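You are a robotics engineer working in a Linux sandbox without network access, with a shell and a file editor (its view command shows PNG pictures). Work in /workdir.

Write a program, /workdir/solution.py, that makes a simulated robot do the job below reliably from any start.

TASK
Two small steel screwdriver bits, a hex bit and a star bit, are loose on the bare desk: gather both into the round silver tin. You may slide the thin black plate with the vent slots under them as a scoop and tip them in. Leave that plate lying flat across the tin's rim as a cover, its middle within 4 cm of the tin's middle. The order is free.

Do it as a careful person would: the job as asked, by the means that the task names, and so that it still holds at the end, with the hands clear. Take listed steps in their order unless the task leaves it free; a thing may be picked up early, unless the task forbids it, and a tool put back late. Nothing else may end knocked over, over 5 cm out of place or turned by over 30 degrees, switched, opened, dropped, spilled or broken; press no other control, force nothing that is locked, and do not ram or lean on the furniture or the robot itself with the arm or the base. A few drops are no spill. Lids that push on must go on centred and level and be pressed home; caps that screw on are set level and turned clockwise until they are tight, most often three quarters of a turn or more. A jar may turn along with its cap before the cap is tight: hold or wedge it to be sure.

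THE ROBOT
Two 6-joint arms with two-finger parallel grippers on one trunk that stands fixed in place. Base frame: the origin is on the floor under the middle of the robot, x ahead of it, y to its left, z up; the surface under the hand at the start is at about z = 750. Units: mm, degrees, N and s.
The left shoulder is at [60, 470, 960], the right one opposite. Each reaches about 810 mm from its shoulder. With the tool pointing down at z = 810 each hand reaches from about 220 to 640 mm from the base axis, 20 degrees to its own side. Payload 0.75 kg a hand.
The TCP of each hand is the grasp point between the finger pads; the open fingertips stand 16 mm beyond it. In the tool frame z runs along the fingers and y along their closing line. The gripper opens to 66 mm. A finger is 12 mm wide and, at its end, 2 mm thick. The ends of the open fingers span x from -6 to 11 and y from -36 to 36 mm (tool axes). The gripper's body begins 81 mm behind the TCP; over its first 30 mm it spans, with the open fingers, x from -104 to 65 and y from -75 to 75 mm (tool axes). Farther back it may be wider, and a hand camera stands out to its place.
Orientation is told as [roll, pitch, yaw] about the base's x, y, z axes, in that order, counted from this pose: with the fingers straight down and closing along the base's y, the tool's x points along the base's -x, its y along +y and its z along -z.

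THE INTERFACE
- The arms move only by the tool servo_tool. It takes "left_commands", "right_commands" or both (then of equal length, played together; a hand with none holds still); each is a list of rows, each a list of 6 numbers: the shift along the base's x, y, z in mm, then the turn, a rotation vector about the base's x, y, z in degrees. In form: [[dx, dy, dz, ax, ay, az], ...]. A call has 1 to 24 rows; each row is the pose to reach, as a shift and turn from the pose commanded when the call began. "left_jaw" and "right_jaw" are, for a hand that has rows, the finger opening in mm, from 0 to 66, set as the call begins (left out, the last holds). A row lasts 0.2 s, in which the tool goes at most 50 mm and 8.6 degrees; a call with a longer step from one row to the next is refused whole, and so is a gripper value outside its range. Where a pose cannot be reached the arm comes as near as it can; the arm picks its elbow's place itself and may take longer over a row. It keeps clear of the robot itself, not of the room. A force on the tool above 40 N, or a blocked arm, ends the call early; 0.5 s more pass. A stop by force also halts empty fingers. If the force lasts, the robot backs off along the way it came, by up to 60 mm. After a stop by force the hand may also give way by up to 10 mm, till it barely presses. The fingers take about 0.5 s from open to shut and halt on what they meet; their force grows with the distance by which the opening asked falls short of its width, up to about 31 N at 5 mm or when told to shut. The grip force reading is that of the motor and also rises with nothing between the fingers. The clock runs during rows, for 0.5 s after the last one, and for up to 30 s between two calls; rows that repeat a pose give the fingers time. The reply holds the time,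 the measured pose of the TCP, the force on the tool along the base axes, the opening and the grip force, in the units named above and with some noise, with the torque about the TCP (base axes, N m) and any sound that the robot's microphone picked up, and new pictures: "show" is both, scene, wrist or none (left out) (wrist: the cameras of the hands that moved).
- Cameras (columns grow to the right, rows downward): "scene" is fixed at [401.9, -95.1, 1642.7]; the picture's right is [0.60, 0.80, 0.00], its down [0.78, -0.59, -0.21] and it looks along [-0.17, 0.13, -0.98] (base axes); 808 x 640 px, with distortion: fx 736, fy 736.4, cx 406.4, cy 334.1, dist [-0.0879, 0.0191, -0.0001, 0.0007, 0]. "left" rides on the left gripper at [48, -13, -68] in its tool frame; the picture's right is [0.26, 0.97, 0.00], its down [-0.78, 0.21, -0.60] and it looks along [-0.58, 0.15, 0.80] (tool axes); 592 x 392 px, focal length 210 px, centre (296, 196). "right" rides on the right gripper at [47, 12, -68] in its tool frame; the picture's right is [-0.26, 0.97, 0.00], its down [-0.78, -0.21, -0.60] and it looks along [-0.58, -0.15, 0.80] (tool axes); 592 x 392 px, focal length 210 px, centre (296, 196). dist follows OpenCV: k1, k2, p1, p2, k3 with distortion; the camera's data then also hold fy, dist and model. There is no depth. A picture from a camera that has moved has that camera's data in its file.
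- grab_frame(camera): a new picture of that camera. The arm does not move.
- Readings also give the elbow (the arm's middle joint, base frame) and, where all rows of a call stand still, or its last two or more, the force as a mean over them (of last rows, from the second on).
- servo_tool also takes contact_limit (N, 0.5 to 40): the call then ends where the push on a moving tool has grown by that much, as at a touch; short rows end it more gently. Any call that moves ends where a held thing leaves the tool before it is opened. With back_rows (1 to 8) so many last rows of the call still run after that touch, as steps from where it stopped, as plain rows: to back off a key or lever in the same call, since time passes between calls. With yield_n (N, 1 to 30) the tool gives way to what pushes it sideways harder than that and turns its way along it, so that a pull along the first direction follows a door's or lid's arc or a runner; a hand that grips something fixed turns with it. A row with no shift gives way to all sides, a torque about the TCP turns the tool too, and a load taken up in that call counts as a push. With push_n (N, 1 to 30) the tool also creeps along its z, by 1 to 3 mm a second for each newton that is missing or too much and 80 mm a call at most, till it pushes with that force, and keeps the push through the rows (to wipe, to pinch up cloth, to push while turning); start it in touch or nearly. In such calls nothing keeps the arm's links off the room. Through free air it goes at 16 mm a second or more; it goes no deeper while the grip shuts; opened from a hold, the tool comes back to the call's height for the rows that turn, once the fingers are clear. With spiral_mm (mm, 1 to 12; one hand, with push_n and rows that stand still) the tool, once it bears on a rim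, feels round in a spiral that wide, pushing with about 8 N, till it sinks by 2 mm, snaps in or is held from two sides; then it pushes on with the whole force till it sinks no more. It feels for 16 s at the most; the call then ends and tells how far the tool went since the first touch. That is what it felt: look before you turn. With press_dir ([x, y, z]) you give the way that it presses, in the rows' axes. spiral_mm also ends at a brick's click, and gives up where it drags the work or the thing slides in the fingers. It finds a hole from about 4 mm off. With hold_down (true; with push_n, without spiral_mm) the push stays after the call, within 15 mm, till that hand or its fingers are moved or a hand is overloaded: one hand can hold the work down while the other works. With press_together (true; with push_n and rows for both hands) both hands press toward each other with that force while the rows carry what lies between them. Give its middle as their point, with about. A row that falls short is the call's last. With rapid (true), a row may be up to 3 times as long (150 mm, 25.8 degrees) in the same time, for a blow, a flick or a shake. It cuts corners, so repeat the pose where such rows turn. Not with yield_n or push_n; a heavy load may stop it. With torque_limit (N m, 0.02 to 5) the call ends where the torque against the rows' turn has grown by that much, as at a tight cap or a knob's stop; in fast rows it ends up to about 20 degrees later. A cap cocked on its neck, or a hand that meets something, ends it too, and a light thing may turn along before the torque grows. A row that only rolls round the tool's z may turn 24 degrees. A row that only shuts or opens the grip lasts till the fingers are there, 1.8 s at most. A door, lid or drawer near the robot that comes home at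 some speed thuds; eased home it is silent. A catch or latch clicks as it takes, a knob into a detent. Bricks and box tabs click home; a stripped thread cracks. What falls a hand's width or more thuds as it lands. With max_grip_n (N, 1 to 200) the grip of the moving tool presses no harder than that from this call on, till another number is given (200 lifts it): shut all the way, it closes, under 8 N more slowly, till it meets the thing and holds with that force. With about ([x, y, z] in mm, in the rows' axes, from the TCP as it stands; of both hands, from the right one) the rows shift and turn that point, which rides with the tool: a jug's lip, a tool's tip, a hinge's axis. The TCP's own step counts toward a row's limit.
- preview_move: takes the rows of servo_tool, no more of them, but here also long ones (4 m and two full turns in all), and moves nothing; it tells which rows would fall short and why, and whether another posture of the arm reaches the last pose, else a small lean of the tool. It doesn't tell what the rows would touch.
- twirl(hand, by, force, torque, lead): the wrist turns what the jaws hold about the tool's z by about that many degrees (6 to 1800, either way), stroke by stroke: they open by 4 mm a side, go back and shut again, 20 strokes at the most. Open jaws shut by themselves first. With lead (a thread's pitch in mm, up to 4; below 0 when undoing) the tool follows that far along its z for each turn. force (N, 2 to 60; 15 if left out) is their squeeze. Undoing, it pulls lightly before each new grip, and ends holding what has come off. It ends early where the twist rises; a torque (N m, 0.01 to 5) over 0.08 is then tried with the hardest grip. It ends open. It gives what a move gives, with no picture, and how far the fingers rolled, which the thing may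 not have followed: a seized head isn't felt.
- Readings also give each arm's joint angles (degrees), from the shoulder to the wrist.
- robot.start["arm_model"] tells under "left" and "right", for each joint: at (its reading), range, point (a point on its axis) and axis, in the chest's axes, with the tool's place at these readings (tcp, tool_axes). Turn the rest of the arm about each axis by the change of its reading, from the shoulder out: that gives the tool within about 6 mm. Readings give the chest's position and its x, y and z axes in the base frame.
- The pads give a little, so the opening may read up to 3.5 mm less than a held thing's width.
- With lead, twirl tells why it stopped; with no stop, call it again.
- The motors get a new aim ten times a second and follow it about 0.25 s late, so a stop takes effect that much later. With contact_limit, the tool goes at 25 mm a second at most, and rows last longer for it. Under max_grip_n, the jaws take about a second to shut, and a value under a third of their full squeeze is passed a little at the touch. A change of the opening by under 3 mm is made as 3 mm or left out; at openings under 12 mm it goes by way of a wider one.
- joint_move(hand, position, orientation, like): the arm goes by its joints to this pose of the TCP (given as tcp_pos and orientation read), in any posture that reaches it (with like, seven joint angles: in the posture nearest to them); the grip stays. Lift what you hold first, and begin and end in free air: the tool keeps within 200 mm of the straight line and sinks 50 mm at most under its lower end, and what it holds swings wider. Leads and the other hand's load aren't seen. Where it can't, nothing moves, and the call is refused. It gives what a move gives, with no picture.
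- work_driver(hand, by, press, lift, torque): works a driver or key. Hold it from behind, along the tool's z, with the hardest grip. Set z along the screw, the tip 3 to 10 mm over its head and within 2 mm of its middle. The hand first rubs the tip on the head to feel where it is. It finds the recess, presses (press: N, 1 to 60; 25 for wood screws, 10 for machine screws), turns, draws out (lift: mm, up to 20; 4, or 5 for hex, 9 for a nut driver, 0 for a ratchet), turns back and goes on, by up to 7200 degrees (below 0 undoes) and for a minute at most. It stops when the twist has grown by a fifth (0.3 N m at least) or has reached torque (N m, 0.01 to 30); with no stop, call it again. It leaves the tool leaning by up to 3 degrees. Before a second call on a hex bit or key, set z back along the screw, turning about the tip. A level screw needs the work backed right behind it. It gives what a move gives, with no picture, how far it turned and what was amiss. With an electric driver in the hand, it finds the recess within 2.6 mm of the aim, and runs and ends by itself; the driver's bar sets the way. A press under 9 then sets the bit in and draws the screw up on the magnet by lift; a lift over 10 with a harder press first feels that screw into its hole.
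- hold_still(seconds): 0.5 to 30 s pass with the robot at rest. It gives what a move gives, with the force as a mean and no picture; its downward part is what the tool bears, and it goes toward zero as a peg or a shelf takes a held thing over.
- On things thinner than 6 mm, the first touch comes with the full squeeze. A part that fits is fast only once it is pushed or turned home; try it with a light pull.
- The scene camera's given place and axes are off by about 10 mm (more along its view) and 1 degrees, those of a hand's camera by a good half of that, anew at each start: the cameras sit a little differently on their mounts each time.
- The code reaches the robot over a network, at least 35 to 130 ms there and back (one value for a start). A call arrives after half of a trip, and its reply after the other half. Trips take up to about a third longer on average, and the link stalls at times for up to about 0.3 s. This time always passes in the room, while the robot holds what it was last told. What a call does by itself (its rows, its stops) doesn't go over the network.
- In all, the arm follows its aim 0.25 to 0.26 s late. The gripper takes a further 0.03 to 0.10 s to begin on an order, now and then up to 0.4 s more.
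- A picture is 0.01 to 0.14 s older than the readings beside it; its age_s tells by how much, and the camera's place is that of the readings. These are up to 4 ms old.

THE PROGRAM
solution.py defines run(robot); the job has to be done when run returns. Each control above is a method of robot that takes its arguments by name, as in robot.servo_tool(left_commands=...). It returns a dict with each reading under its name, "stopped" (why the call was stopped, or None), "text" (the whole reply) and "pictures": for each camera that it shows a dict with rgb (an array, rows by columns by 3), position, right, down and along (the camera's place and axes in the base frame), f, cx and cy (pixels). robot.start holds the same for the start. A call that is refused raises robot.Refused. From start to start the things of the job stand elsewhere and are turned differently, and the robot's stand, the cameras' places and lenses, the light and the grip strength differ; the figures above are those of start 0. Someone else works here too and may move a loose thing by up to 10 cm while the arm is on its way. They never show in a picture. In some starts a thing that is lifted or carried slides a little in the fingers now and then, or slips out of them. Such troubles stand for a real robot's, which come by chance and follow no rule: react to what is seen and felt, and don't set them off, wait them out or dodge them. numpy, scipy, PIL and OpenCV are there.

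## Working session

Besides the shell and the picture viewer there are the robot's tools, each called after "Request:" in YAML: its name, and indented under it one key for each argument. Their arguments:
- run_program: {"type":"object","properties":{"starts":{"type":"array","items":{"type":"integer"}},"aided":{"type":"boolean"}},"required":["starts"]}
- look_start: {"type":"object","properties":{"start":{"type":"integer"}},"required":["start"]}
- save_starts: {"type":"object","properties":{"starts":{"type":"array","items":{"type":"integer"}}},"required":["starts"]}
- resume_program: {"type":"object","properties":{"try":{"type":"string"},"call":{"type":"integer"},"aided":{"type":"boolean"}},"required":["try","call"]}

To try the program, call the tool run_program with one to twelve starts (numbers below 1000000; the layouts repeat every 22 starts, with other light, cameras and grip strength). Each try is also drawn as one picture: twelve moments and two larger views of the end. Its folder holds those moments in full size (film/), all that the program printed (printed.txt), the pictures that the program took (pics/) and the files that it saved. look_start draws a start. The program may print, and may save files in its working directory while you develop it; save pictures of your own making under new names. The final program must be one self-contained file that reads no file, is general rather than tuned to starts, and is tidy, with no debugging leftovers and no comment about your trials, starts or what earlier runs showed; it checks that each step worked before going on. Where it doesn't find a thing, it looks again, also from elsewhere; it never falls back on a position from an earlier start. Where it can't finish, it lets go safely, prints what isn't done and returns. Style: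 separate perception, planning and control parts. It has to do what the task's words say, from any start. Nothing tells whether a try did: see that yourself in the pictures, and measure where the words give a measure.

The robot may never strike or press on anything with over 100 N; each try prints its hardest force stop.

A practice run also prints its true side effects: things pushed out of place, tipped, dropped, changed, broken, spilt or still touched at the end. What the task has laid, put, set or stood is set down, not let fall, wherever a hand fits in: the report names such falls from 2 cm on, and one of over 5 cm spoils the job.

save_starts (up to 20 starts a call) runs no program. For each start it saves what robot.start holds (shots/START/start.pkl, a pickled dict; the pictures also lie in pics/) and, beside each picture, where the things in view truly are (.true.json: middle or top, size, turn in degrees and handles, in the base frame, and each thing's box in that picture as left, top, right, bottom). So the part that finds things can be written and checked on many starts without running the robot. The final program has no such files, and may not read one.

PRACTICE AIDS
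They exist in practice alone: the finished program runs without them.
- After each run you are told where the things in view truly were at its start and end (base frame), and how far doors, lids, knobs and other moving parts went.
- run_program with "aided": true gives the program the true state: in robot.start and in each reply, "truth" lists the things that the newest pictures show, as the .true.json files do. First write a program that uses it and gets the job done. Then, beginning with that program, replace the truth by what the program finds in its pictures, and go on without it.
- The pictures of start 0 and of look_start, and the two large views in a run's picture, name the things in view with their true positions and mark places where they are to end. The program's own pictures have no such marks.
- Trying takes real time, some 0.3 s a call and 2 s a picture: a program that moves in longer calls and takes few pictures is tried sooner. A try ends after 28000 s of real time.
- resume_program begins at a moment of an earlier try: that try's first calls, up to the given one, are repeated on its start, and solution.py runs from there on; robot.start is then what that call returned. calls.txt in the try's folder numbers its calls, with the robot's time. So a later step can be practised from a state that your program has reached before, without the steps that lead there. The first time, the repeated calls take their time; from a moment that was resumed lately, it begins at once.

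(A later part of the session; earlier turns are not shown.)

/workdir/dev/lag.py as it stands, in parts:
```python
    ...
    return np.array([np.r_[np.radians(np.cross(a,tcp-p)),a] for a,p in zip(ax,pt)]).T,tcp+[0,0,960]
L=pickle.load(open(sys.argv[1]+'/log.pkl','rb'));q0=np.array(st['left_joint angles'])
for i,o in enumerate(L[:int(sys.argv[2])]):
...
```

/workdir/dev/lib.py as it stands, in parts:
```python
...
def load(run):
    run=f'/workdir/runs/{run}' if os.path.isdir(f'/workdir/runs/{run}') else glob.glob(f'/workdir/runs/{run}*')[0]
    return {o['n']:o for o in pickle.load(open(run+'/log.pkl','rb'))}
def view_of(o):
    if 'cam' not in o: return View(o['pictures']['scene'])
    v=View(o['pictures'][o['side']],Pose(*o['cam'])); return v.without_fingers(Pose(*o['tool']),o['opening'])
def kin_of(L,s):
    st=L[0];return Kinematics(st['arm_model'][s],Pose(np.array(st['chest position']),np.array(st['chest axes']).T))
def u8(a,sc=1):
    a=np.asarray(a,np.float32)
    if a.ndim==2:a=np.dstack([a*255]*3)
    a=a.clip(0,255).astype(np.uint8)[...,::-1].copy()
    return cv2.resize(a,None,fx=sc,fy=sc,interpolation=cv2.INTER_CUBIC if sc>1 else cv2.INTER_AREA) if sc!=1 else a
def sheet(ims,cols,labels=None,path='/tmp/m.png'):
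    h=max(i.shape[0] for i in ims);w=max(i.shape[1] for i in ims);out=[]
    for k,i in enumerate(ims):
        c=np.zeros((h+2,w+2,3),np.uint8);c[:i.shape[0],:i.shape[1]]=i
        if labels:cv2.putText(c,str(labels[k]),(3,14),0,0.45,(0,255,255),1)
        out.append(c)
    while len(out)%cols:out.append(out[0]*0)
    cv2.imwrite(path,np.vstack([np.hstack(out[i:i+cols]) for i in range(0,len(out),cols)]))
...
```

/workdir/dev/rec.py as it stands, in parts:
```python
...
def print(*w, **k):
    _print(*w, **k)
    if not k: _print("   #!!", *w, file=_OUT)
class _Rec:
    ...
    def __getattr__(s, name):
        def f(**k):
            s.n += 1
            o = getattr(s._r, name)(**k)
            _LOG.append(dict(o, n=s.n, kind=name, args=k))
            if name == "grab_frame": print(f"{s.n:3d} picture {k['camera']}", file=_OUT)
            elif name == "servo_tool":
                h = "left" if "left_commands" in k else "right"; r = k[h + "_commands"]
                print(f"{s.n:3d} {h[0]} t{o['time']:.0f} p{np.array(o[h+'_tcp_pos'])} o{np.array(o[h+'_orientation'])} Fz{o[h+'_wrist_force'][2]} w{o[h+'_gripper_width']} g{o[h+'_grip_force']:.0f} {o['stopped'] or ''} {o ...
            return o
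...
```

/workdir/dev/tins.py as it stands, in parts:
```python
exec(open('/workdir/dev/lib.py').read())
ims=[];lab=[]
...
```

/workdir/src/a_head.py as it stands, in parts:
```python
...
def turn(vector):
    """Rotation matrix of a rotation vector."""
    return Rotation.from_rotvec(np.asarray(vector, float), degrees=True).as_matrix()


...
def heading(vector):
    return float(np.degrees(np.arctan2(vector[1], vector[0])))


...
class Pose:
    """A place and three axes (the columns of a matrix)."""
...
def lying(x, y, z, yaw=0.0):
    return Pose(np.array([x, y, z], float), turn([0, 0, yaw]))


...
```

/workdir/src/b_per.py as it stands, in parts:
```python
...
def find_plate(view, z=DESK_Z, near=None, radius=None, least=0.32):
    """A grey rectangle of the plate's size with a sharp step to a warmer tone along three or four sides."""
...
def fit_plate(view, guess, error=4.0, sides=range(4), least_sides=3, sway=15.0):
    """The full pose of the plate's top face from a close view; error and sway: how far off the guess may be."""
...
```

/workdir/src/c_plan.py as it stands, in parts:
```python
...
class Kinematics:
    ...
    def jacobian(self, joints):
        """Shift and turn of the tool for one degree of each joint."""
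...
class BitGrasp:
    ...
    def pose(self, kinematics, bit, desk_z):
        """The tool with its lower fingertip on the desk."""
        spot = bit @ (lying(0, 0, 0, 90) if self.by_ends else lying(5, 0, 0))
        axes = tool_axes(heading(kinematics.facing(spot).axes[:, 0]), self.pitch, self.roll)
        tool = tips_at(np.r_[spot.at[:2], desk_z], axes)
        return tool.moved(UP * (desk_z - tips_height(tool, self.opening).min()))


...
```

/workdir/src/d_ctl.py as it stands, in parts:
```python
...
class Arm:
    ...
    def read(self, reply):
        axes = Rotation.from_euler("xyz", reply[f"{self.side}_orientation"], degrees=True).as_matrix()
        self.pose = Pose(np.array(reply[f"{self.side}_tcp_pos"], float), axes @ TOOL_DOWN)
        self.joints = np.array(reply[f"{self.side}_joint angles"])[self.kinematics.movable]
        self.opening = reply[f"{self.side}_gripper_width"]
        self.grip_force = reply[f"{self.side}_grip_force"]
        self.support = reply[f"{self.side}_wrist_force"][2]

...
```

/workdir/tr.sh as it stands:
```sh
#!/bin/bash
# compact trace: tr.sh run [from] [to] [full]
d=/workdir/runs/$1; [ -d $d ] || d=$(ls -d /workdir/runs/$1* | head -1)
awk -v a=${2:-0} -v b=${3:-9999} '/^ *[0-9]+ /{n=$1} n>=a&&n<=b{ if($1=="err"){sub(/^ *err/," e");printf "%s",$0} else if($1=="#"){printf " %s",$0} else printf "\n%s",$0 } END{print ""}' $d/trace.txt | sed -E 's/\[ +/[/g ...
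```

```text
truly, at the end (base frame, mm): screw tin middle [396.0, -42.0, 764.0], turned -12.0 degrees; memory cover middle [395.0, -45.0, 778.0], turned -94.0 degrees; plain netbook left touchpad button middle [335.0, 428.0, 775.0], slid to -0.0 (shut 0.0, open 1.0); plain netbook right touchpad button middle [354.0, 393.0, 775.0], slid to -0.0 (shut 0.0, open 1.0); plain netbook top cover middle [415.0, 449.0, 765.0], turned -61.0 degrees; plain netbook middle [420.0, 452.0, 761.0], turned -61.0 degrees; spare netbook keyboard middle [435.0, -530.0, 752.0], turned -86.0 degrees; toothbrush middle [492.0, -283.0, 756.0], turned 21.0 degrees; dusting brush middle [468.0, -231.0, 756.0], turned 23.0 degrees
truly, parts that move: stickered netbook right touchpad button slides from 0 (shut) to 1 (open) mm: -0 at the start, -0 to -0 on the way, -0 at the end; stickered netbook left touchpad button slides from 0 (shut) to 1 (open) mm: -0 at the start, -0 to -0 on the way, -0 at the end; plain netbook right touchpad button slides from 0 (shut) to 1 (open) mm: -0 at the start, -0 to -0 on the way, -0 at the end; stickered netbook lid turns from 0 (shut) to 115 (open) degrees: -0 at the start, -0 to -0 on the way, -0 at the end; plain netbook left touchpad button slides from 0 (shut) to 1 (open) mm: -0 at the start, -0 to -0 on the way, -0 at the end; plain netbook lid turns from 0 (shut) to 115 (open) degrees: 134.3 at the start, 134.3 to 134.3 on the way, 134.3 at the end; power supply switch turns from -12 (shut) to 12 (open) degrees: -12 at the start, -12 to -12 on the way, -12 at the end
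Trying again: the left arm was stopped: stopped in row 4 (left hand): the held thing left the tool; the commanded pose is now the measured one.
Trying again: the left arm was stopped: stopped in row 2 (left hand): the held thing left the tool; the commanded pose is now the measured one.

start 63: the program ran to its end; ended at 149 s after 99 calls; force stops 0; side effects: none; picture: runs/021_start63/film.png
truly, at the start (base frame, mm): hex bit middle [446.0, -140.0, 752.0], turned -90.0 degrees; screw tin middle [389.0, -24.0, 764.0], turned 105.0 degrees; star bit middle [416.0, 50.0, 752.0], turned -90.0 degrees; memory cover middle [350.0, 130.0, 751.0], turned -90.0 degrees; rubber pad middle [371.0, 0.0, 753.0], turned -170.0 degrees; stickered netbook right touchpad button middle [459.0, 181.0, 775.0], slid to -0.0 (shut 0.0, open 1.0); dusting brush middle [418.0, -231.0, 756.0], turned 23.0 degrees; stickered netbook left touchpad button middle [452.0, 221.0, 775.0], slid to -0.0 (shut 0.0, open 1.0); toothbrush middle [442.0, -283.0, 756.0], turned 21.0 degrees; stickered netbook lid middle [548.0, 218.0, 782.0], turned to -0.0 degrees (shut 0.0, open 115.0); stickered netbook top cover middle [543.0, 217.0, 765.0], turned -80.0 degrees; stickered netbook middle [555.0, 219.0, 762.0], turned -80.0 degrees; long flat screwdriver middle [484.0, -316.0, 763.0], turned 30.0 degrees; plain netbook right touchpad button middle [304.0, 393.0, 775.0], slid to -0.0 (shut 0.0, open 1.0); plain netbook power button middle [478.0, 389.0, 776.0], slid to -0.0 (shut 0.0, open 1.0); charging plug middle [636.0, -210.0, 756.0], turned 8.0 degrees
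truly, at the end (base frame, mm): screw tin middle [389.0, -24.0, 764.0], turned 105.0 degrees; memory cover middle [391.0, -25.0, 778.0], turned -75.0 degrees; plain netbook left touchpad button middle [285.0, 428.0, 775.0], slid to -0.0 (shut 0.0, open 1.0); plain netbook right touchpad button middle [304.0, 393.0, 775.0], slid to -0.0 (shut 0.0, open 1.0); plain netbook top cover middle [365.0, 449.0, 765.0], turned -61.0 degrees; plain netbook middle [370.0, 452.0, 761.0], turned -61.0 degrees; spare netbook keyboard middle [385.0, -530.0, 752.0], turned -86.0 degrees; plain netbook power button middle [478.0, 389.0, 776.0], slid to -0.0 (shut 0.0, open 1.0); plain netbook lid middle [498.0, 522.0, 843.0], turned to 134.3 degrees (shut 0.0, open 115.0); toothbrush middle [442.0, -283.0, 756.0], turned 21.0 degrees; dusting brush middle [418.0, -231.0, 756.0], turned 23.0 degrees; long flat screwdriver middle [484.0, -316.0, 763.0], turned 30.0 degrees; stickered netbook lid middle [548.0, 218.0, 782.0], turned to -0.0 degrees (shut 0.0, open 115.0); stickered netbook top cover middle [543.0, 217.0, 765.0], turned -80.0 degrees; stickered netbook middle [555.0, 219.0, 762.0], turned -80.0 degrees; touchpad connector strip middle [424.0, 684.0, 750.0], turned -38.0 degrees
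truly, parts that move: stickered netbook right touchpad button slides from 0 (shut) to 1 (open) mm: -0 at the start, -0 to -0 on the way, -0 at the end; stickered netbook left touchpad button slides from 0 (shut) to 1 (open) mm: -0 at the start, -0 to -0 on the way, -0 at the end; stickered netbook lid turns from 0 (shut) to 115 (open) degrees: -0 at the start, -0 to -0 on the way, -0 at the end; plain netbook right touchpad button slides from 0 (shut) to 1 (open) mm: -0 at the start, -0 to -0 on the way, -0 at the end; plain netbook power button slides from 0 (shut) to 1 (open) mm: -0 at the start, -0 to -0 on the way, -0 at the end; plain netbook left touchpad button slides from 0 (shut) to 1 (open) mm: -0 at the start, -0 to -0 on the way, -0 at the end; plain netbook lid turns from 0 (shut) to 115 (open) degrees: 134.3 at the start, 134.3 to 134.3 on the way, 134.3 at the end

start 64: the program ran to its end; ended at 151 s after 104 calls; force stops 0; side effects: none; picture: runs/021_start64/film.png
truly, at the start (base frame, mm): hex bit middle [446.0, -190.0, 752.0], turned -90.0 degrees; screw tin middle [384.0, -70.0, 764.0], turned -107.0 degrees; star bit middle [416.0, 0.0, 752.0], turned -90.0 degrees; memory cover middle [350.0, 80.0, 751.0], turned -90.0 degrees; rubber pad middle [386.0, -100.0, 753.0], turned -22.0 degrees; dusting brush middle [418.0, -281.0, 756.0], turned 23.0 degrees; stickered netbook right touchpad button middle [459.0, 131.0, 775.0], slid to -0.0 (shut 0.0, open 1.0); stickered netbook left touchpad button middle [452.0, 171.0, 775.0], slid to -0.0 (shut 0.0, open 1.0); toothbrush middle [442.0, -333.0, 756.0], turned 21.0 degrees; stickered netbook lid middle [548.0, 168.0, 782.0], turned to -0.0 degrees (shut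 0.0, open 115.0); stickered netbook top cover middle [543.0, 167.0, 765.0], turned -80.0 degrees; long flat screwdriver middle [484.0, -366.0, 763.0], turned 30.0 degrees; stickered netbook middle [555.0, 169.0, 762.0], turned -80.0 degrees; plain netbook right touchpad button middle [304.0, 343.0, 775.0], slid to -0.0 (shut 0.0, open 1.0); charging plug middle [636.0, -260.0, 756.0], turned 8.0 degrees; plain netbook left touchpad button middle [285.0, 378.0, 775.0], slid to -0.0 (shut 0.0, open 1.0)
truly, at the end (base frame, mm): hex bit middle [379.0, -82.0, 754.0], turned -90.0 degrees; screw tin middle [384.0, -70.0, 764.0], turned -107.0 degrees; star bit middle [381.0, -59.0, 754.0], turned -88.0 degrees; memory cover middle [389.0, -74.0, 778.0], turned -89.0 degrees; plain netbook left touchpad button middle [285.0, 378.0, 775.0], slid to -0.0 (shut 0.0, open 1.0); plain netbook right touchpad button middle [304.0, 343.0, 775.0], slid to -0.0 (shut 0.0, open 1.0); plain netbook top cover middle [365.0, 399.0, 765.0], turned -61.0 degrees; plain netbook middle [370.0, 402.0, 761.0], turned -61.0 degrees; plain netbook lid middle [498.0, 472.0, 843.0], turned to 134.3 degrees (shut 0.0, open 115.0); toothbrush middle [442.0, -333.0, 756.0], turned 21.0 degrees; plain netbook power button middle [478.0, 339.0, 776.0], slid to -0.0 (shut 0.0, open 1.0); dusting brush middle [418.0, -281.0, 756.0], turned 23.0 degrees; spare netbook keyboard middle [385.0, -580.0, 752.0], turned -86.0 degrees; stickered netbook left touchpad button middle [452.0, 171.0, 775.0], slid to -0.0 (shut 0.0, open 1.0); long flat screwdriver middle [484.0, -366.0, 763.0], turned 30.0 degrees; stickered netbook right touchpad button middle [459.0, 131.0, 775.0], slid to -0.0 (shut 0.0,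 open 1.0)
truly, parts that move: stickered netbook right touchpad button slides from 0 (shut) to 1 (open) mm: -0 at the start, -0 to -0 on the way, -0 at the end; stickered netbook left touchpad button slides from 0 (shut) to 1 (open) mm: -0 at the start, -0 to -0 on the way, -0 at the end; stickered netbook lid turns from 0 (shut) to 115 (open) degrees: -0 at the start, -0 to -0 on the way, -0 at the end; plain netbook right touchpad button slides from 0 (shut) to 1 (open) mm: -0 at the start, -0 to -0 on the way, -0 at the end; plain netbook left touchpad button slides from 0 (shut) to 1 (open) mm: -0 at the start, -0 to -0 on the way, -0 at the end; plain netbook lid turns from 0 (shut) to 115 (open) degrees: 134.3 at the start, 134.3 to 134.3 on the way, 134.3 at the end; plain netbook power button slides from 0 (shut) to 1 (open) mm: -0 at the start, -0 to -0 on the way, -0 at the end; voltage dial turns from 0 (shut) to 240 (open) degrees: 0 at the start, 0 to 0 on the way, 0 at the end

start 65: the program ran to its end; ended at 363 s after 234 calls; force stops 0; side effects: none; picture: runs/021_start65/film.png
truly, at the start (base frame, mm): hex bit middle [446.0, -140.0, 752.0], turned -90.0 degrees; screw tin middle [400.0, -13.0, 764.0], turned -111.0 degrees; star bit middle [416.0, 50.0, 752.0], turned -90.0 degrees; memory cover middle [350.0, 130.0, 751.0], turned -90.0 degrees; stickered netbook left touchpad button middle [452.0, 221.0, 775.0], slid to -0.0 (shut 0.0, open 1.0); stickered netbook right touchpad button middle [459.0, 181.0, 775.0], slid to -0.0 (shut 0.0, open 1.0); dusting brush middle [418.0, -231.0, 756.0], turned 23.0 degrees; toothbrush middle [442.0, -283.0, 756.0], turned 21.0 degrees; stickered netbook lid middle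 [548.0, 218.0, 782.0], turned to -0.0 degrees (shut 0.0, open 115.0); stickered netbook top cover middle [543.0, 217.0, 765.0], turned -80.0 degrees; rubber pad middle [400.0, -43.0, 753.0], turned -26.0 degrees; stickered netbook middle [555.0, 219.0, 762.0], turned -80.0 degrees; long flat screwdriver middle [484.0, -316.0, 763.0], turned 30.0 degrees; plain netbook right touchpad button middle [304.0, 393.0, 775.0], slid to -0.0 (shut 0.0, open 1.0); plain netbook power button middle [478.0, 389.0, 776.0], slid to -0.0 (shut 0.0, open 1.0); plain netbook left touchpad button middle [285.0, 428.0, 775.0], slid to -0.0 (shut 0.0, open 1.0)
truly, at the end (base frame, mm): screw tin middle [394.0, -38.0, 764.0], turned -112.0 degrees; memory cover middle [390.0, -40.0, 778.0], turned -75.0 degrees; plain netbook right touchpad button middle [304.0, 393.0, 775.0], slid to -0.0 (shut 0.0, open 1.0); plain netbook top cover middle [365.0, 449.0, 765.0], turned -61.0 degrees; plain netbook middle [370.0, 452.0, 761.0], turned -61.0 degrees; spare netbook keyboard middle [385.0, -530.0, 752.0], turned -86.0 degrees; plain netbook lid middle [498.0, 522.0, 843.0], turned to 134.3 degrees (shut 0.0, open 115.0); plain netbook power button middle [478.0, 389.0, 776.0], slid to -0.0 (shut 0.0, open 1.0); toothbrush middle [442.0, -283.0, 756.0], turned 21.0 degrees; stickered netbook left touchpad button middle [452.0, 221.0, 775.0], slid to -0.0 (shut 0.0, open 1.0); dusting brush middle [418.0, -231.0, 756.0], turned 23.0 degrees; stickered netbook right touchpad button middle [459.0, 181.0, 775.0], slid to -0.0 (shut 0.0, open 1.0); long flat screwdriver middle [484.0, -316.0, 763.0], turned 30.0 degrees; stickered netbook lid middle [548.0, 218.0, 782.0], turned to -0.0 degrees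 (shut 0.0, open 115.0); stickered netbook top cover middle [543.0, 217.0, 765.0], turned -80.0 degrees; stickered netbook middle [555.0, 219.0, 762.0], turned -80.0 degrees
truly, parts that move: stickered netbook left touchpad button slides from 0 (shut) to 1 (open) mm: -0 at the start, -0 to -0 on the way, -0 at the end; stickered netbook right touchpad button slides from 0 (shut) to 1 (open) mm: -0 at the start, -0 to -0 on the way, -0 at the end; stickered netbook lid turns from 0 (shut) to 115 (open) degrees: -0 at the start, -0 to -0 on the way, -0 at the end; plain netbook right touchpad button slides from 0 (shut) to 1 (open) mm: -0 at the start, -0 to -0 on the way, -0 at the end; plain netbook power button slides from 0 (shut) to 1 (open) mm: -0 at the start, -0 to -0 on the way, -0 at the end; plain netbook left touchpad button slides from 0 (shut) to 1 (open) mm: -0 at the start, -0 to -0 on the way, -0 at the end; plain netbook lid turns from 0 (shut) to 115 (open) degrees: 134.3 at the start, 134.3 to 134.3 on the way, 134.3 at the end; power supply switch turns from -12 (shut) to 12 (open) degrees: -12 at the start, -12 to -12 on the way, -12 at the end
Trying again: the fingers missed the bit.
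Trying again: the fingers missed the bit.
Trying again: the tin is not where it was seen.
Trying again: no bit lies where one was seen.
Trying again: the left arm was stopped: stopped in row 6 (left hand): the held thing left the tool; the commanded pose is now the measured one.

start 66: the program ran to its end; ended at 190 s after 114 calls; force stops 0; side effects: none; picture: runs/021_start66/film.png
truly, at the start (base frame, mm): hex bit middle [446.0, -140.0, 752.0], turned -90.0 degrees; screw tin middle [394.0, -24.0, 764.0], turned 93.0 degrees; star bit middle [416.0, 50.0, 752.0], turned -90.0 degrees; memory cover middle [350.0, 130.0, 751.0], turned -90.0 degrees; stickered netbook right touchpad button middle [459.0, 181.0, 775.0], slid to -0.0 (shut 0.0, open 1.0); stickered netbook left touchpad button middle [452.0, 221.0, 775.0], slid to -0.0 (shut 0.0, open 1.0); rubber pad middle [381.0, 4.0, 753.0], turned 178.0 degrees; stickered netbook lid middle [548.0, 218.0, 782.0], turned to -0.0 degrees (shut 0.0, open 115.0); stickered netbook top cover middle [543.0, 217.0, 765.0], turned -80.0 degrees; stickered netbook middle [555.0, 219.0, 762.0], turned -80.0 degrees; dusting brush middle [418.0, -231.0, 756.0], turned 23.0 degrees; plain netbook right touchpad button middle [304.0, 393.0, 775.0], slid to -0.0 (shut 0.0, open 1.0); toothbrush middle [442.0, -283.0, 756.0], turned 21.0 degrees; plain netbook left touchpad button middle [285.0, 428.0, 775.0], slid to -0.0 (shut 0.0, open 1.0); plain netbook top cover middle [365.0, 449.0, 765.0], turned -61.0 degrees; plain netbook middle [370.0, 452.0, 761.0], turned -61.0 degrees
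truly, at the end (base frame, mm): screw tin middle [395.0, -25.0, 764.0], turned 92.0 degrees; memory cover middle [397.0, -25.0, 778.0], turned -73.0 degrees; plain netbook left touchpad button middle [285.0, 428.0, 775.0], slid to -0.0 (shut 0.0, open 1.0); plain netbook right touchpad button middle [304.0, 393.0, 775.0], slid to -0.0 (shut 0.0, open 1.0); plain netbook top cover middle [365.0, 449.0, 765.0], turned -61.0 degrees; plain netbook middle [370.0, 452.0, 761.0], turned -61.0 degrees; spare netbook keyboard middle [385.0, -530.0, 752.0], turned -86.0 degrees; toothbrush middle [442.0, -283.0, 756.0], turned 21.0 degrees; dusting brush middle [418.0, -231.0, 756.0], turned 23.0 degrees; long flat screwdriver middle [484.0, -316.0, 763.0], turned 30.0 degrees; stickered netbook lid middle [548.0, 218.0, 782.0], turned to -0.0 degrees (shut 0.0, open 115.0); stickered netbook top cover middle [543.0, 217.0, 765.0], turned -80.0 degrees; stickered netbook middle [555.0, 219.0, 762.0], turned -80.0 degrees
truly, parts that move: stickered netbook right touchpad button slides from 0 (shut) to 1 (open) mm: -0 at the start, -0 to -0 on the way, -0 at the end; stickered netbook left touchpad button slides from 0 (shut) to 1 (open) mm: -0 at the start, -0 to -0 on the way, -0 at the end; stickered netbook lid turns from 0 (shut) to 115 (open) degrees: -0 at the start, -0 to -0 on the way, -0 at the end; plain netbook right touchpad button slides from 0 (shut) to 1 (open) mm: -0 at the start, -0 to -0 on the way, -0 at the end; plain netbook left touchpad button slides from 0 (shut) to 1 (open) mm: -0 at the start, -0 to -0 on the way, -0 at the end; plain netbook lid turns from 0 (shut) to 115 (open) degrees: 134.3 at the start, 134.3 to 134.3 on the way, 134.3 at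 the end

start 67: the program ran to its end; ended at 142 s after 99 calls; force stops 0; side effects: none; picture: runs/021_start67/film.png
truly, at the start (base frame, mm): hex bit middle [446.0, -140.0, 752.0], turned -90.0 degrees; screw tin middle [391.0, -50.0, 764.0], turned 45.0 degrees; star bit middle [416.0, 50.0, 752.0], turned -90.0 degrees; memory cover middle [350.0, 130.0, 751.0], turned -90.0 degrees; stickered netbook right touchpad button middle [459.0, 181.0, 775.0], slid to -0.0 (shut 0.0, open 1.0); stickered netbook left touchpad button middle [452.0, 221.0, 775.0], slid to -0.0 (shut 0.0, open 1.0); stickered netbook lid middle [548.0, 218.0, 782.0], turned to -0.0 degrees (shut 0.0, open 115.0); stickered netbook top cover middle [543.0, 217.0, 765.0], turned -80.0 degrees; stickered netbook middle [555.0, 219.0, 762.0], turned -80.0 degrees; plain netbook right touchpad button middle [304.0, 393.0, 775.0], slid to -0.0 (shut 0.0, open 1.0); rubber pad middle [403.0, -22.0, 753.0], turned 131.0 degrees; plain netbook left touchpad button middle [285.0, 428.0, 775.0], slid to -0.0 (shut 0.0, open 1.0); plain netbook top cover middle [365.0, 449.0, 765.0], turned -61.0 degrees; dusting brush middle [418.0, -231.0, 756.0], turned 23.0 degrees; plain netbook middle [370.0, 452.0, 761.0], turned -61.0 degrees; toothbrush middle [442.0, -283.0, 756.0], turned 21.0 degrees
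truly, at the end (base frame, mm): screw tin middle [391.0, -50.0, 764.0], turned 46.0 degrees; memory cover middle [388.0, -50.0, 778.0], turned -80.0 degrees; plain netbook left touchpad button middle [285.0, 428.0, 775.0], slid to -0.0 (shut 0.0, open 1.0); plain netbook right touchpad button middle [304.0, 393.0, 775.0], slid to -0.0 (shut 0.0, open 1.0); plain netbook top cover middle [365.0, 449.0, 765.0], turned -61.0 degrees; plain netbook middle [370.0, 452.0, 761.0], turned -61.0 degrees; spare netbook keyboard middle [385.0, -530.0, 752.0], turned -86.0 degrees; plain netbook power button middle [478.0, 389.0, 776.0], slid to -0.0 (shut 0.0, open 1.0); plain netbook lid middle [498.0, 522.0, 843.0], turned to 134.3 degrees (shut 0.0, open 115.0); toothbrush middle [442.0, -283.0, 756.0], turned 21.0 degrees; stickered netbook left touchpad button middle [452.0, 221.0, 775.0], slid to -0.0 (shut 0.0, open 1.0); dusting brush middle [418.0, -231.0, 756.0], turned 23.0 degrees; stickered netbook right touchpad button middle [459.0, 181.0, 775.0], slid to -0.0 (shut 0.0, open 1.0); long flat screwdriver middle [484.0, -316.0, 763.0], turned 30.0 degrees; stickered netbook lid middle [548.0, 218.0, 782.0], turned to -0.0 degrees (shut 0.0, open 115.0); stickered netbook top cover middle [543.0, 217.0, 765.0], turned -80.0 degrees
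truly, parts that move: stickered netbook right touchpad button slides from 0 (shut) to 1 (open) mm: -0 at the start, -0 to -0 on the way, -0 at the end; stickered netbook left touchpad button slides from 0 (shut) to 1 (open) mm: -0 at the start, -0 to -0 on the way, -0 at the end; stickered netbook lid turns from 0 (shut) to 115 (open) degrees: -0 at the start, -0 to -0 on the way, -0 at the end; plain netbook right touchpad button slides from 0 (shut) to 1 (open) mm: -0 at the start, -0 to -0 on the way, -0 at the end; plain netbook left touchpad button slides from 0 (shut) to 1 (open) mm: -0 at the start, -0 to -0 on the way, -0 at the end; plain netbook lid turns from 0 (shut) to 115 (open) degrees: 134.3 at the start, 134.3 to 134.3 on the way, 134.3 at the end; plain netbook power button slides from 0 (shut) to 1 (open) mm: -0 at the start, -0 to -0 on the way, -0 at the end
```

```bash
cd /workdir && grep -n "Trying" runs/021_start56/trace.txt | head -3; ./tr.sh 021_start56 92 135 full | cut -c1-230; echo ...; ./tr.sh 021_start56 165 190 full | cut -c1-200
```

```text
215:   #!! Trying again: the left arm was stopped: stopped in row 5 (left hand): the held thing left the tool; the commanded pose is now the measured one.
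234:   #!! Trying again: row 1 steps farther than a row can; nothing moved.
248:   #!! Trying again: row 1 steps farther than a row can; nothing moved.

 92 l p[391.3 0.5 812.3] o[-0.1 -15.1 -72.4] Fz-0.5 w65.4 
 93 l p[391.4 0.8 844.3] o[0 -15.7 -72.6] Fz-9.7 w65.4 e [0.1 0.3 4]
 94 l p[392.2 1.4 841.1] o[0 -15.1 -72.2] Fz0.3 w65.4 e [0.9 0.9 0.8]
 95 l p[228.9 388.4 1018.8] o[0.1 0.1 -0.1] Fz4.7 w65.4 e [-1.4 -1.9 -1.2]
 96 picture scene # find_plate [400 -6 751.5] y105 s0.70
 97 l p[396.8 11.2 881.8] o[-0.2 -5.1 -74.4] Fz-3.1 w65.4 e [0.6 2.9 1.3]
 98 l p[397.7 6.5 852.1] o[0.1 -5.4 -75.2] Fz7.3 w65.4 e [1.5 -1.8 1.6]
 99 picture left # find_plate [408 -40 754]] y105 s0.23 # find_plate [396 -22 770.2] y105 s0.20 # measure_plate None
 #!! Trying again: row 1 steps farther than a row can; nothing moved.
101 l p[230.1 389.2 1017.5] o[0 0.2 0.1] Fz3.9 w65.4 e [-0.2 -1.1 -2.5]
102 picture scene # find_plate [400 -6 751.5] y105 s0.70
103 l p[394.5 9.1 881.9] o[-0.3 -4.8 -75.1] Fz-3.8 w65.4 e [-1.7 0.8 1.4]
104 l p[396.7 8.9 852.3] o[0.2 -4.5 -75.2] Fz5.3 w65.4 e [0.5 0.6 1.8]
105 picture left # find_plate [408 -40 754]] y105 s0.22 # find_plate [388 10 770.2] y105 s0.24 # measure_plate None
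 #!! Trying again: row 1 steps farther than a row can; nothing moved.
107 l p[231.4 390 1014.5] o[0.3 -0.1 -0.1] Fz4.5 w65.4 e [1.1 -0.3 -5.5]
108 picture scene # find_plate [400 -6 751.5] y105 s0.69
109 l p[396 8.2 882.7] o[-0.4 -4.9 -74.7] Fz-3.7 w65.4 e [-0.2 -0.1 2.2]
110 l p[396.7 9.8 852.7] o[0.2 -4.7 -75.3] Fz5.5 w65.4 e [0.5 1.5 2.2]
111 picture left # find_plate [406 -40 754]] y115 s0.24 # find_plate [388 8 770.2] y105 s0.27 # measure_plate None
 #!! Trying again: row 1 steps farther than a row can; nothing moved.
113 l p[229.6 390 1015.8] o[0 0 0.4] Fz4.6 w65.4 e [-0.7 -0.3 -4.2]
114 picture scene # find_plate [400 -6 751.5] y105 s0.70
115 l p[395.6 8.6 882.8] o[-0.2 -4.8 -75.3] Fz-4.0 w65.4 e [-0.6 0.3 2.3]
116 l p[395.2 9 852.6] o[-0.2 -4.7 -75.2] Fz5.4 w65.4 e [-1 0.7 2.1]
117 picture left # find_plate [406 -38 754]] y105 s0.25 # find_plate [386 12 770.2] y110 s0.25 # measure_plate None
 #!! Trying again: row 1 steps farther than a row can; nothing moved.
119 l p[230.8 389.2 1014.9] o[0.3 0 0.3] Fz3.5 w65.4 e [0.5 -1.1 -5.1]
120 picture scene # find_plate [400 -6 751.5] y105 s0.70
121 l p[394.4 9.1 883] o[-0.5 -4.9 -75.1] Fz-3.3 w65.4 e [-1.8 0.8 2.5]
122 l p[396.5 8.5 852.3] o[0.2 -4.8 -75.3] Fz6.3 w65.4 e [0.3 0.2 1.8]
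123 picture left # find_plate [406 -40 754]] y115 s0.24 # find_plate [398 -20 770.2] y110 s0.21 # measure_plate None
 #!! Trying again: row 1 steps farther than a row can; nothing moved.
125 l p[229.5 391 1014.3] o[0.3 0.4 0] Fz4.3 w65.4 e [-0.8 0.7 -5.7]
126 picture scene # find_plate [400 -6 751.5] y105 s0.70
127 l p[397.9 9.7 883] o[-0.5 -5.1 -74.8] Fz-3.8 w65.4 e [1.7 1.4 2.5]
128 l p[395.2 7.6 852.1] o[-0.1 -4.8 -75.3] Fz7.2 w65.4 e [-1 -0.7 1.6]
129 picture left # find_plate [406 -38 754]] y110 s0.24 # find_plate [396 -20 770.2] y105 s0.22 # measure_plate None
 #!! Trying again: row 1 steps farther than a row can; nothing moved.
131 l p[229.8 389.3 1016.7] o[0.2 -0.1 0] Fz3.8 w65.4 e [-0.5 -1 -3.3]
132 picture scene # find_plate [400 -6 751.5] y105 s0.70
133 l p[396.4 9.4 882.6] o[-0.2 -4.7 -75.2] Fz-3.9 w65.4 e [0.2 1.1 2.1]
134 l p[396.2 8.6 851.8] o[-0.2 -4.7 -75.2] Fz5.7 w65.4 e [0 0.3 1.3]
135 picture left # find_plate [406 -40 754]] y115 s0.24 # find_plate [388 8 770.2] y105 s0.25 # measure_plate None
 #!! Trying again: row 1 steps farther than a row can; nothing moved.
...

165 l p[491.7 192.3 860.7] o[0 -0.3 -32.3] Fz6.5 w65.4 e [0.8 0.2 2.1]
166 picture left # find_plate None
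167 l p[477.2 78.1 886.3] o[-0.1 -9.6 -42.6] Fz-0.6 w65.4 e [1 0.6 -3.5]
168 l p[477 76.3 861.4] o[-0.1 -10 -42.9] Fz6.6 w65.4 e [0.8 -1.2 1.6]
169 picture left # find_plate None
170 l p[229.1 389.3 1018] o[0.1 0 -0.1] Fz3.5 w65.4 e [-1.2 -1 -2]
171 r p[373.6 -64.7 885.7] o[0.2 0.2 51.8] Fz-2.1 w66.0 e [0.8 0.1 -0]
172 r p[371.7 -64.5 857] o[-0.2 0.4 52.4] Fz5.6 w66.0 e [-1.1 0.3 1.3]
173 picture right # find_plate None
174 r p[370.5 -213.4 883.8] o[0.3 0.1 39.2] Fz-2.6 w66.0 e [-1.4 -0.4 -1.9]
175 r p[373.1 -211.8 856.6] o[0.3 -0.2 38.9] Fz5.9 w66.0 e [1.2 1.2 0.9]
176 picture right # find_plate None
177 r p[489.9 -192.5 884.9] o[-0.2 0.3 32.6] Fz-1.0 w66.0 e [-1.7 -0.4 -0.8]
178 r p[492.6 -191.3 855.7] o[-0.2 0 32.5] Fz6.1 w66.0 e [1 0.8 -0]
179 picture right # find_plate None
180 r p[478.6 -77.8 885] o[0.3 -10.2 42.6] Fz0.4 w66.0 e [1.7 -0.5 -1.9]
181 r p[477.4 -78.3 858.5] o[0.2 -10.1 42.8] Fz5.2 w66.0 e [0.5 -1 1.6]
182 picture right # find_plate None # find_plate [400 -6 751.5] y105 s0.70
183 l p[389.8 25.7 886.4] o[-0.3 -4.7 -72] Fz-3.0 w65.4 e [-6.4 17.4 5.9]
184 l p[390.4 24.6 885.1] o[-0.3 -4.7 -72] Fz-3.0 w65.4 e [-5.8 16.3 34.6]
 #!! Trying again: the left arm does not reach its goal.
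 #!! Not done: the plate does not cover the tin.
185 l p[229.4 389.7 1019.8] o[0.2 0.3 -0.2] Fz4.2 w65.4 e [-0.9 -0.6 -0.2]
186 r p[227.4 -388.7 1018.7] o[-0.1 0.3 0.2] Fz2.6 w66.0 e [-2.7 1.2 -1.3]
```

```bash
cd /workdir && ./tr.sh 021_start56 80 93 full | cut -c1-230; ./tr.sh 021_start56 146 160 full | cut -c1-230; cat > /tmp/a.py <<'E'
exec(open('/workdir/dev/lib.py').read())
L=load('021_start56')
k=kin_of(L,'left')
for n in (97,98,183,184):
    o=L[n];print(n,o['left_joint angles'],o['text'][:300].replace('\n',' | ') if n>180 else '')
    print(np.array(o['args']['left_commands'])[[0,-1]])
    j=np.array(o['left_joint angles'])[k.movable];print(np.linalg.svd(k.jacobian(j))[1].round(3).tolist())
print(L[0]['arm_model']['left']['range'])
ims=[u8(view_of(L[n]).rgb) for n in (99,)]
ims.append(u8(view_of(L[96]).rgb)[150:542,150:742])
sheet(ims,2)
E
python3 /tmp/a.py
```

```text
 80 l p[351 130.2 772.9] o[-1.4 -15.4 -87.5] Fz6.2 w65.7 e [-0.1 0.2 0.6]
 81 l p[350.8 130.2 769.9] o[-1.4 -15.4 -87.5] Fz5.5 w65.7 e [-0.2 0 -0.5]
 82 l p[350.9 130.2 769.7] o[-1.3 -15.5 -87.7] Fz12.5 w65.7 e [0.1 0 2.3]
 83 l p[351 130.3 769.6] o[-1.4 -15.5 -87.4] Fz16.2 w66.0 e [0.1 0.1 2.4]
 84 l p[351 130.4 769.6] o[-1.4 -15.5 -87.3] Fz12.5 w66.0 
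 85 picture left # track_plate [351.1 132.8 753.9]] 129/129
 86 l p[351 130.3 769.6] o[-1.4 -15.5 -87.2] Fz10.7 w54.2 g22 
 87 l p[349.8 132 808.6] o[-1.9 -14.7 -86.9] Fz-10.5 w54.2 g22 e [-1.2 1.7 -5.3]
 88 l p[351.3 129.3 814] o[-1.2 -15.6 -87.8] Fz-7.4 w54.2 g22 e [0.3 -1 0.1]
 89 l p[356.1 116.1 815.8] o[-0.8 -15.9 -84.6] Fz1.3 w54.2 g22 e [0.4 1.1 1.9]
 90 l p[373 57 814.7] o[0 -15 -73.9] Fz0.0 w54.2 g22 e [-0.4 -0.6 1.1]
 91 l p[391.4 0.6 812.2] o[0 -15.1 -72.5] Fz-0.3 w47.4 stopped in row 5 (left hand): the held thing left the tool; the commanded pose is now the measured one 
 #!! Trying again: the left arm was stopped: stopped in row 5 (left hand): the held thing left the tool; the commanded pose is now the measured one.
 92 l p[391.3 0.5 812.3] o[-0.1 -15.1 -72.4] Fz-0.5 w65.4 
 93 l p[391.4 0.8 844.3] o[0 -15.7 -72.6] Fz-9.7 w65.4 e [0.1 0.3 4]

146 l p[396.4 8.5 853] o[0.5 -4.9 -75.4] Fz6.3 w65.4 e [0.2 0.2 2.5]
147 picture left # find_plate [404 -38 754]] y105 s0.23 # find_plate [396 -20 770.2] y105 s0.22 # measure_plate None
 #!! Trying again: row 1 steps farther than a row can; nothing moved.
149 l p[227.3 389.9 1016.6] o[0 -0.2 0.2] Fz4.1 w65.4 e [-3 -0.4 -3.4]
150 picture scene # find_plate [400 -6 751.5] y105 s0.70
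151 l p[397.8 8.9 883.1] o[-0.2 -4.8 -75.1] Fz-2.2 w65.4 e [1.6 0.6 2.6]
152 l p[396.3 8.1 850] o[-0.2 -4.6 -75.1] Fz5.8 w65.4 e [0.1 -0.2 -0.5]
153 picture left # find_plate [406 -40 754]] y105 s0.22 # find_plate [396 -22 770.2] y105 s0.20 # measure_plate None
154 l p[395.8 8.7 893.7] o[-0.1 -4.4 -75.2] Fz-8.8 w65.4 e [-0.4 0.4 -1.8]
155 picture left # find_plate [398 -32 754]] y105 s0.30 # find_plate [386 8 770.2] y105 s0.28 # measure_plate None
 #!! Trying again: the plate is not where it was seen.
156 l p[230.1 390.2 1019.1] o[0.3 -0.5 0.2] Fz3.2 w65.4 e [-0.2 -0.1 -0.9]
157 picture scene
158 l p[370.8 66 891.2] o[-0.3 0.1 -52.1] Fz-2.8 w65.4 e [-1.4 1 2.6]
159 l p[372.4 64.6 860.9] o[0.2 0.2 -52.1] Fz6.5 w65.4 e [0.2 -0.4 2.3]
160 picture left # find_plate None
97 [53.0, 45.7, 0.0, 53.1, 2.1, 76.5, -21.9] 
[[  12.7  -22.3   -5.7   -0.4   -0.5   -3.5]
 [ 169.8 -384.7 -131.3   -3.5   -4.7  -75. ]]
[11.996, 10.539, 4.441, 1.26, 0.707, 0.35]
98 [53.2, 48.1, 0.0, 54.5, 2.0, 72.4, -22.6] 
[[ -0.9  -0.  -19.4   0.4  -0.   -0.3]
 [ -0.8  -1.3 -35.    0.5  -0.2  -0.6]]
[12.248, 10.584, 4.39, 1.29, 0.677, 0.356]
183 [52.7, 41.8, 0.0, 59.5, 1.9, 74.4, -19.8] time: 318.2 | left_tcp_pos: [389.8, 25.7, 886.4] | left_orientation: [-0.3, -4.7, -72.0] | left_wrist_force: [-16.8, 21.5, -3.0] | left_ft_torque: [-0.26, -0.36, 0.06] | left_gripper_width: 65.4 | left_grip_force: 0.1 | left_joint angles: [52.7, 41.8, 0.0, 59.5, 1.9, 74.4, -19.8] | left_elbow: [207.9, 276.0, 1144.0
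[[  12.8  -22.    -5.7   -0.3   -0.5   -3.5]
 [ 170.1 -384.6 -130.5   -3.3   -4.9  -75. ]]
[11.775, 10.271, 4.551, 1.281, 0.688, 0.389]
184 [52.8, 42.1, 0.0, 59.2, 1.9, 74.5, -19.8] time: 319.0 | left_tcp_pos: [390.4, 24.6, 885.1] | left_orientation: [-0.3, -4.7, -72.0] | left_wrist_force: [-16.4, 22.2, -3.0] | left_ft_torque: [-0.2, -0.29, 0.03] | left_gripper_width: 65.4 | left_grip_force: 0.1 | left_joint angles: [52.8, 42.1, 0.0, 59.2, 1.9, 74.5, -19.8] | left_elbow: [208.0, 275.1, 1142.9]
[[  4.3 -10.1 -17.6  -0.4  -0.5  -1.5]
 [  7.6 -19.  -35.4  -0.5  -0.7  -3. ]]
[11.786, 10.282, 4.546, 1.28, 0.689, 0.387]
[[-175.0, 175.0], [-104.0, 70.0], [0.0, 0.0], [2.0, 178.0], [-175.0, 175.0], [-105.0, 126.0], [-175.0, 175.0]]
```

View /tmp/m.png

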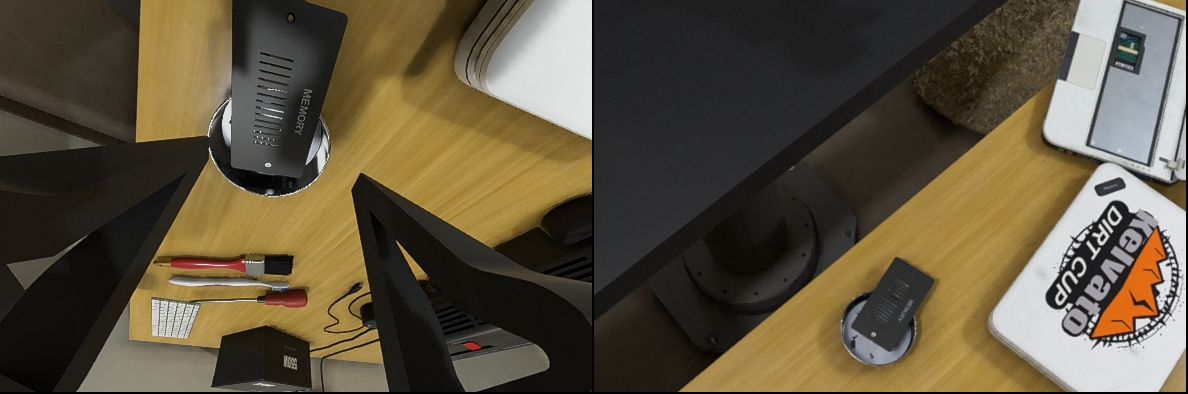

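```bash
cd /workdir && cat > /tmp/a.py <<'E'
exec(open('/workdir/dev/lib.py').read())
L=load('021_start56')
for n in (99,155):
    o=L[n];v=view_of(o)
    a=[a for name,r,a in o['spy'] if name=='measure_plate'][0];dz,near,rim=a[0],a[1],Pose(*a[2]);print(dz,near,rim.at)
    for h in (0,27,16.2):
        f=find_plate(v,dz+h,near,140,least=0.1);print(h,f and (f.pose.at,heading(f.pose.axes[:,0]),f.score))
        if f is None: print(find_plate(v,dz+h,near,140,least=0.0))
    for pitch in (-30,-20,-10,0,10,20):
        g=lying(389,8,782,106)@Pose(np.zeros(3),turn([0,pitch,0]))
        f=fit_plate(v,g,8)
        print(pitch,f and (f.pose.at,np.degrees(f.pose.axes[:2,2]),f.matched.sum(),f.seen.sum()))
E
python3 /tmp/a.py; cat dev/platetest3.py
```

```text
752.5281241425005 [400.   -6.  751.5] [397.9 -21.7 780.3]
0 (array([408., -40., 754.]), 55.0, 0.21335983276367188)
27 (array([394., -10., 781.]), 105.00000000000001, 0.22546544671058655)
16.2 (array([396. , -22. , 770.2]), 105.00000000000001, 0.20396552979946136)
-30 None
-20 (array([386.7,   8.7, 783.6]), array([-8. , -2.6]), np.int64(72), np.int64(121))
-10 (array([386.7,   8.7, 783.6]), array([-7.9, -2.6]), np.int64(72), np.int64(121))
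0 None
10 None
20 None
752.5281241425005 [400.   -6.  751.5] [397.9 -21.7 780.3]
0 (array([398., -32., 754.]), 50.00000000000001, 0.21552598476409912)
27 (array([392., -12., 781.]), 105.00000000000001, 0.3010159730911255)
16.2 (array([386. ,   8. , 770.2]), 105.00000000000001, 0.28448009490966797)
-30 None
-20 (array([386.5,   8.8, 781.8]), array([3.1, 0.3]), np.int64(96), np.int64(135))
-10 (array([386.4,   8.8, 781.6]), array([ 2.2, -0.1]), np.int64(98), np.int64(135))
0 (array([384.7,   8.5, 803. ]), array([-24.2,  -7.7]), np.int64(89), np.int64(134))
10 (array([384.9,   8.5, 799.2]), array([-21.6,  -7. ]), np.int64(89), np.int64(133))
20 (array([389.3,   9.9, 819.6]), array([33.9, 10.6]), np.int64(92), np.int64(135))
exec(open('/workdir/dev/lib.py').read())
from multiprocessing import Pool
cv2.setNumThreads(1)
def f(p): return p and f'{p.at} y{heading(p.axes[:,0])%180:.0f} t{tilt(p):.0f}'
def two(r):
    L=load(r);out=[];last=None
    for n,o in L.items():
        for s in o.get('spy',[]):
            if s[0]=='measure_plate':
                dz,near,rim=s[2]; rim=Pose(*rim); t=time.time()
                p=measure_plate(view_of(o),dz,near,rim)
                old=s[1]; 
                same=(p is None and old=='None') or (p is not None and old!='None' and np.abs(np.array(old[1:old.index(']')].split(),float)-p.at).max()<2)
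                bit=any(x[0]=='find_bits' for x in o['spy'])
                out.append(None if same and (p is not None or bit) else f'{r} {n} {"bit" if bit else ""} old {old} new {f(p)} {time.time()-t:.1f}s')
    return f'{r} {len(out)} views\n'+'\n'.join(filter(None,out))
with Pool(2) as p:
    print(*p.map(two,[r[5:] for r in sorted(glob.glob('runs/01[2-9]_*'))]),sep='\n')
```

```bash
cd /workdir && ./tr.sh 021_start65 0 100 full | grep -v "picture scene$" | cut -c1-250 | awk '/Trying/{c++} {print}' | sed -n '/picture scene/,$p' | head -0; grep -n "Trying" runs/021_start65/trace.txt runs/021_start60/trace.txt | cut -c1-120; ./tr.sh 021_start65 0 130 | cut -c1-300
```

```text
runs/021_start65/trace.txt:44:   #!! Trying again: the fingers missed the bit.
runs/021_start65/trace.txt:93:   #!! Trying again: the fingers missed the bit.
runs/021_start65/trace.txt:156:   #!! Trying again: the tin is not where it was seen.
runs/021_start65/trace.txt:201:   #!! Trying again: no bit lies where one was seen.
runs/021_start65/trace.txt:444:   #!! Trying again: the left arm was stopped: stopped in row 6 (left hand): the held thi
runs/021_start60/trace.txt:104:   #!! Trying again: the fingers missed the bit.
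 3 picture scene # find_tin [388 -26 777] y0 s0.92 # find_bits [[404.5 37.5 752] y1 s0.42; [434.2 -156.4 752] y0 s0.41] # plan_bit_grasps [G(e0 p4 r-5 o13.0 c7.0)] # plan_bit_grasps [G(e0 p-26 r0 o13.0 c23.6)] # plan_bit_grasps [G(e0 p4 r-5 o13.0 c7.0)]
 6 picture left # find_bits [[418 44.4 752] y1 s0.47] # find_tin [403.5 -17.1 777] y0 s0.37 # fit_rim None # fit_rim None # find_plate [346 128.4 751.5]] y95 s0.26 # find_plate [346 118.4 767.7]] y91 n[2.4 2.3] # plan_bit_grasps [G(e0 p4 r-5 o13.0 c7.1)]
 10 picture left # find_bits [[419 45 752] y1 s0.43]
 12 picture left # find_bits [[420.3 45.5 752] y180 s0.31]
 #!! Trying again: the fingers missed the bit.
 21 picture scene # find_tin [386 -30 777] y0 s0.88 # find_bits [[408.5 28.5 752] y-0 s0.43; [434.3 -156.4 752] y0 s0.42] # plan_bit_grasps [G(e0 p4 r-10 o13.0 c8.7)] # plan_bit_grasps [G(e1 p-16 r0 o40.0 c22.3)] # plan_bit_grasps [G(e0 p4 r-10 o13.0 c8.7)]
 24 picture left # find_bits [[423.2 35.6 752] y0 s0.48] # find_tin [404.7 -20.9 777] y0 s0.40 # fit_rim None # fit_rim None # find_plate [347.2 127.6 751.5]] y95 s0.24 # find_plate [347.2 121.6 767.7]]
 26 picture left # find_bits [[424.5 36 752] y1 s0.45]
 31 picture left # find_bits [[426 36.7 752] y1 s0.28]
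 #!! Trying again: the fingers missed the bit.
 40 picture scene # find_tin [386 -34 777] y0 s0.90 # find_bits [[410.3 18.2 752] y2 s0.45; [434.2 -156.4 752] y0 s0.42] # plan_bit_grasps [G(e0 p14 r-15 o13.0 c12.5)] # plan_bit_grasps [G(e0 p-26 r-5 o16.0 c32.6)] # plan_bit_grasps [G(e0 p14 r-15 o13.0 c12.5)
 43 picture left # find_bits [[428.2 24.9 752] y3 s0.46] # find_tin [400 -21.3 777] y0 s0.39 # fit_rim None # fit_rim None # find_plate [348.2 128.9 751.5]] y95 s0.36 # find_plate [350.2 122.9 767.7]]
 46 picture left # find_bits [[427.8 26.2 752] y3 s0.31]
 48 picture left # find_bits [[429.6 26.6 752] y2 s0.11]
 53 l p[436.1 31.4 806.3] o[-14.6 4.4 3.1] Fz-8.3 w2.6 g33 e [-1.3 1.1 -6.2]
 60 picture left # find_tin [386 -23.3 781.2] y0 s0.31 # fit_rim None # fit_rim None
 #!! Trying again: the tin is not where it was seen.
 72 l p[434.6 31.9 834.1] o[-14.7 4.4 3.2] Fz-8.2 w14.6 e [-1.7 2.2 -6.9]
 75 picture scene
 78 picture left # find_tin [394 -36 777] y0 s0.40 # find_bits [[411 9.5 752] y1 s0.42; [434.2 -156.4 752] y0 s0.41] # plan_bit_grasps [G(e0 p4 r-15 o13.0 c27.0)] # plan_bit_grasps [G(e0 p-16 r0 o20.0 c36.9)] # plan_bit_grasps [G(e0 p4 r-15 o13.0 c27.0)]
 81 picture left # find_bits []
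 #!! Trying again: no bit lies where one was seen.
 84 picture scene
 87 picture left # find_tin [394 -24 777] y0 s0.66 # find_bits [[411 9.5 752] y1 s0.42; [434.2 -156.4 752] y0 s0.42] # plan_bit_grasps [] # plan_bit_grasps [G(e0 p4 r0 o20.0 c2.5)]
 88 l p[230 389 1016.8] o[-0.1 0.4 -0.1] Fz4.0 w65.9 e [0 -1 -3.2] # plan_bit_grasps [G(e0 p4 r0 o20.0 c2.5)]
 91 picture right # find_bits [[445.3 -150.8 752] y-0 s0.38] # find_tin [399 -46.4 777] y0 s0.15 # fit_rim [396.6 -30 770.6] y0 34/40 # find_plate [493.3 -242.8 751.5]] y115 s0.13 # find_plate [481.3 -238.8 767.7]]
 93 picture right # find_bits [[447.5 -149.7 752] y1 s0.40]
 95 picture right # find_bits [[447.5 -149.5 752] y0 s0.36]
102 r p[457.1 -151.3 800.6] o[-0.6 4.1 0.6] Fz-7.7 w2.9 g33 e [-3.5 0.4 -8.9]
107 picture right # find_tin [394.6 -38 778] y0 s0.39 # fit_rim [398.1 -35.3 778.8] y-0 n[3.7 2.3] 57/64
112 picture right # find_tin [396.1 -39.3 778] y0 s0.87 # fit_rim [396.6 -37.5 776.9] y-0 n[3.5 2.1] 119/120 # count_bits_in_tin 1
114 picture scene
117 picture left # find_tin [394 -24 777] y0 s0.65 # find_bits [[411 9.5 752] y1 s0.42]
120 picture left # find_tin [390 -20 781.2] y0 s0.91 # fit_rim [392.1 -19.9 779] y-0 n[3.8 1.2] 114/120 # count_bits_in_tin 1
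125 picture right # find_tin [398.1 -37.9 778] y0 s0.95 # fit_rim [397.1 -37.8 778.3] y-0 n[3.6 1.5] 118/120 # count_bits_in_tin 1
129 picture left # find_bits [[416.5 23.4 752] y3 s0.47] # plan_bit_grasps [G(e0 p4 r-10 o13.0 c8.8)] # plan_bit_grasps [G(e1 p-16 r0 o40.0 c19.8)] # plan_bit_grasps [G(e0 p4 r-10 o13.0 c8.8)]
```

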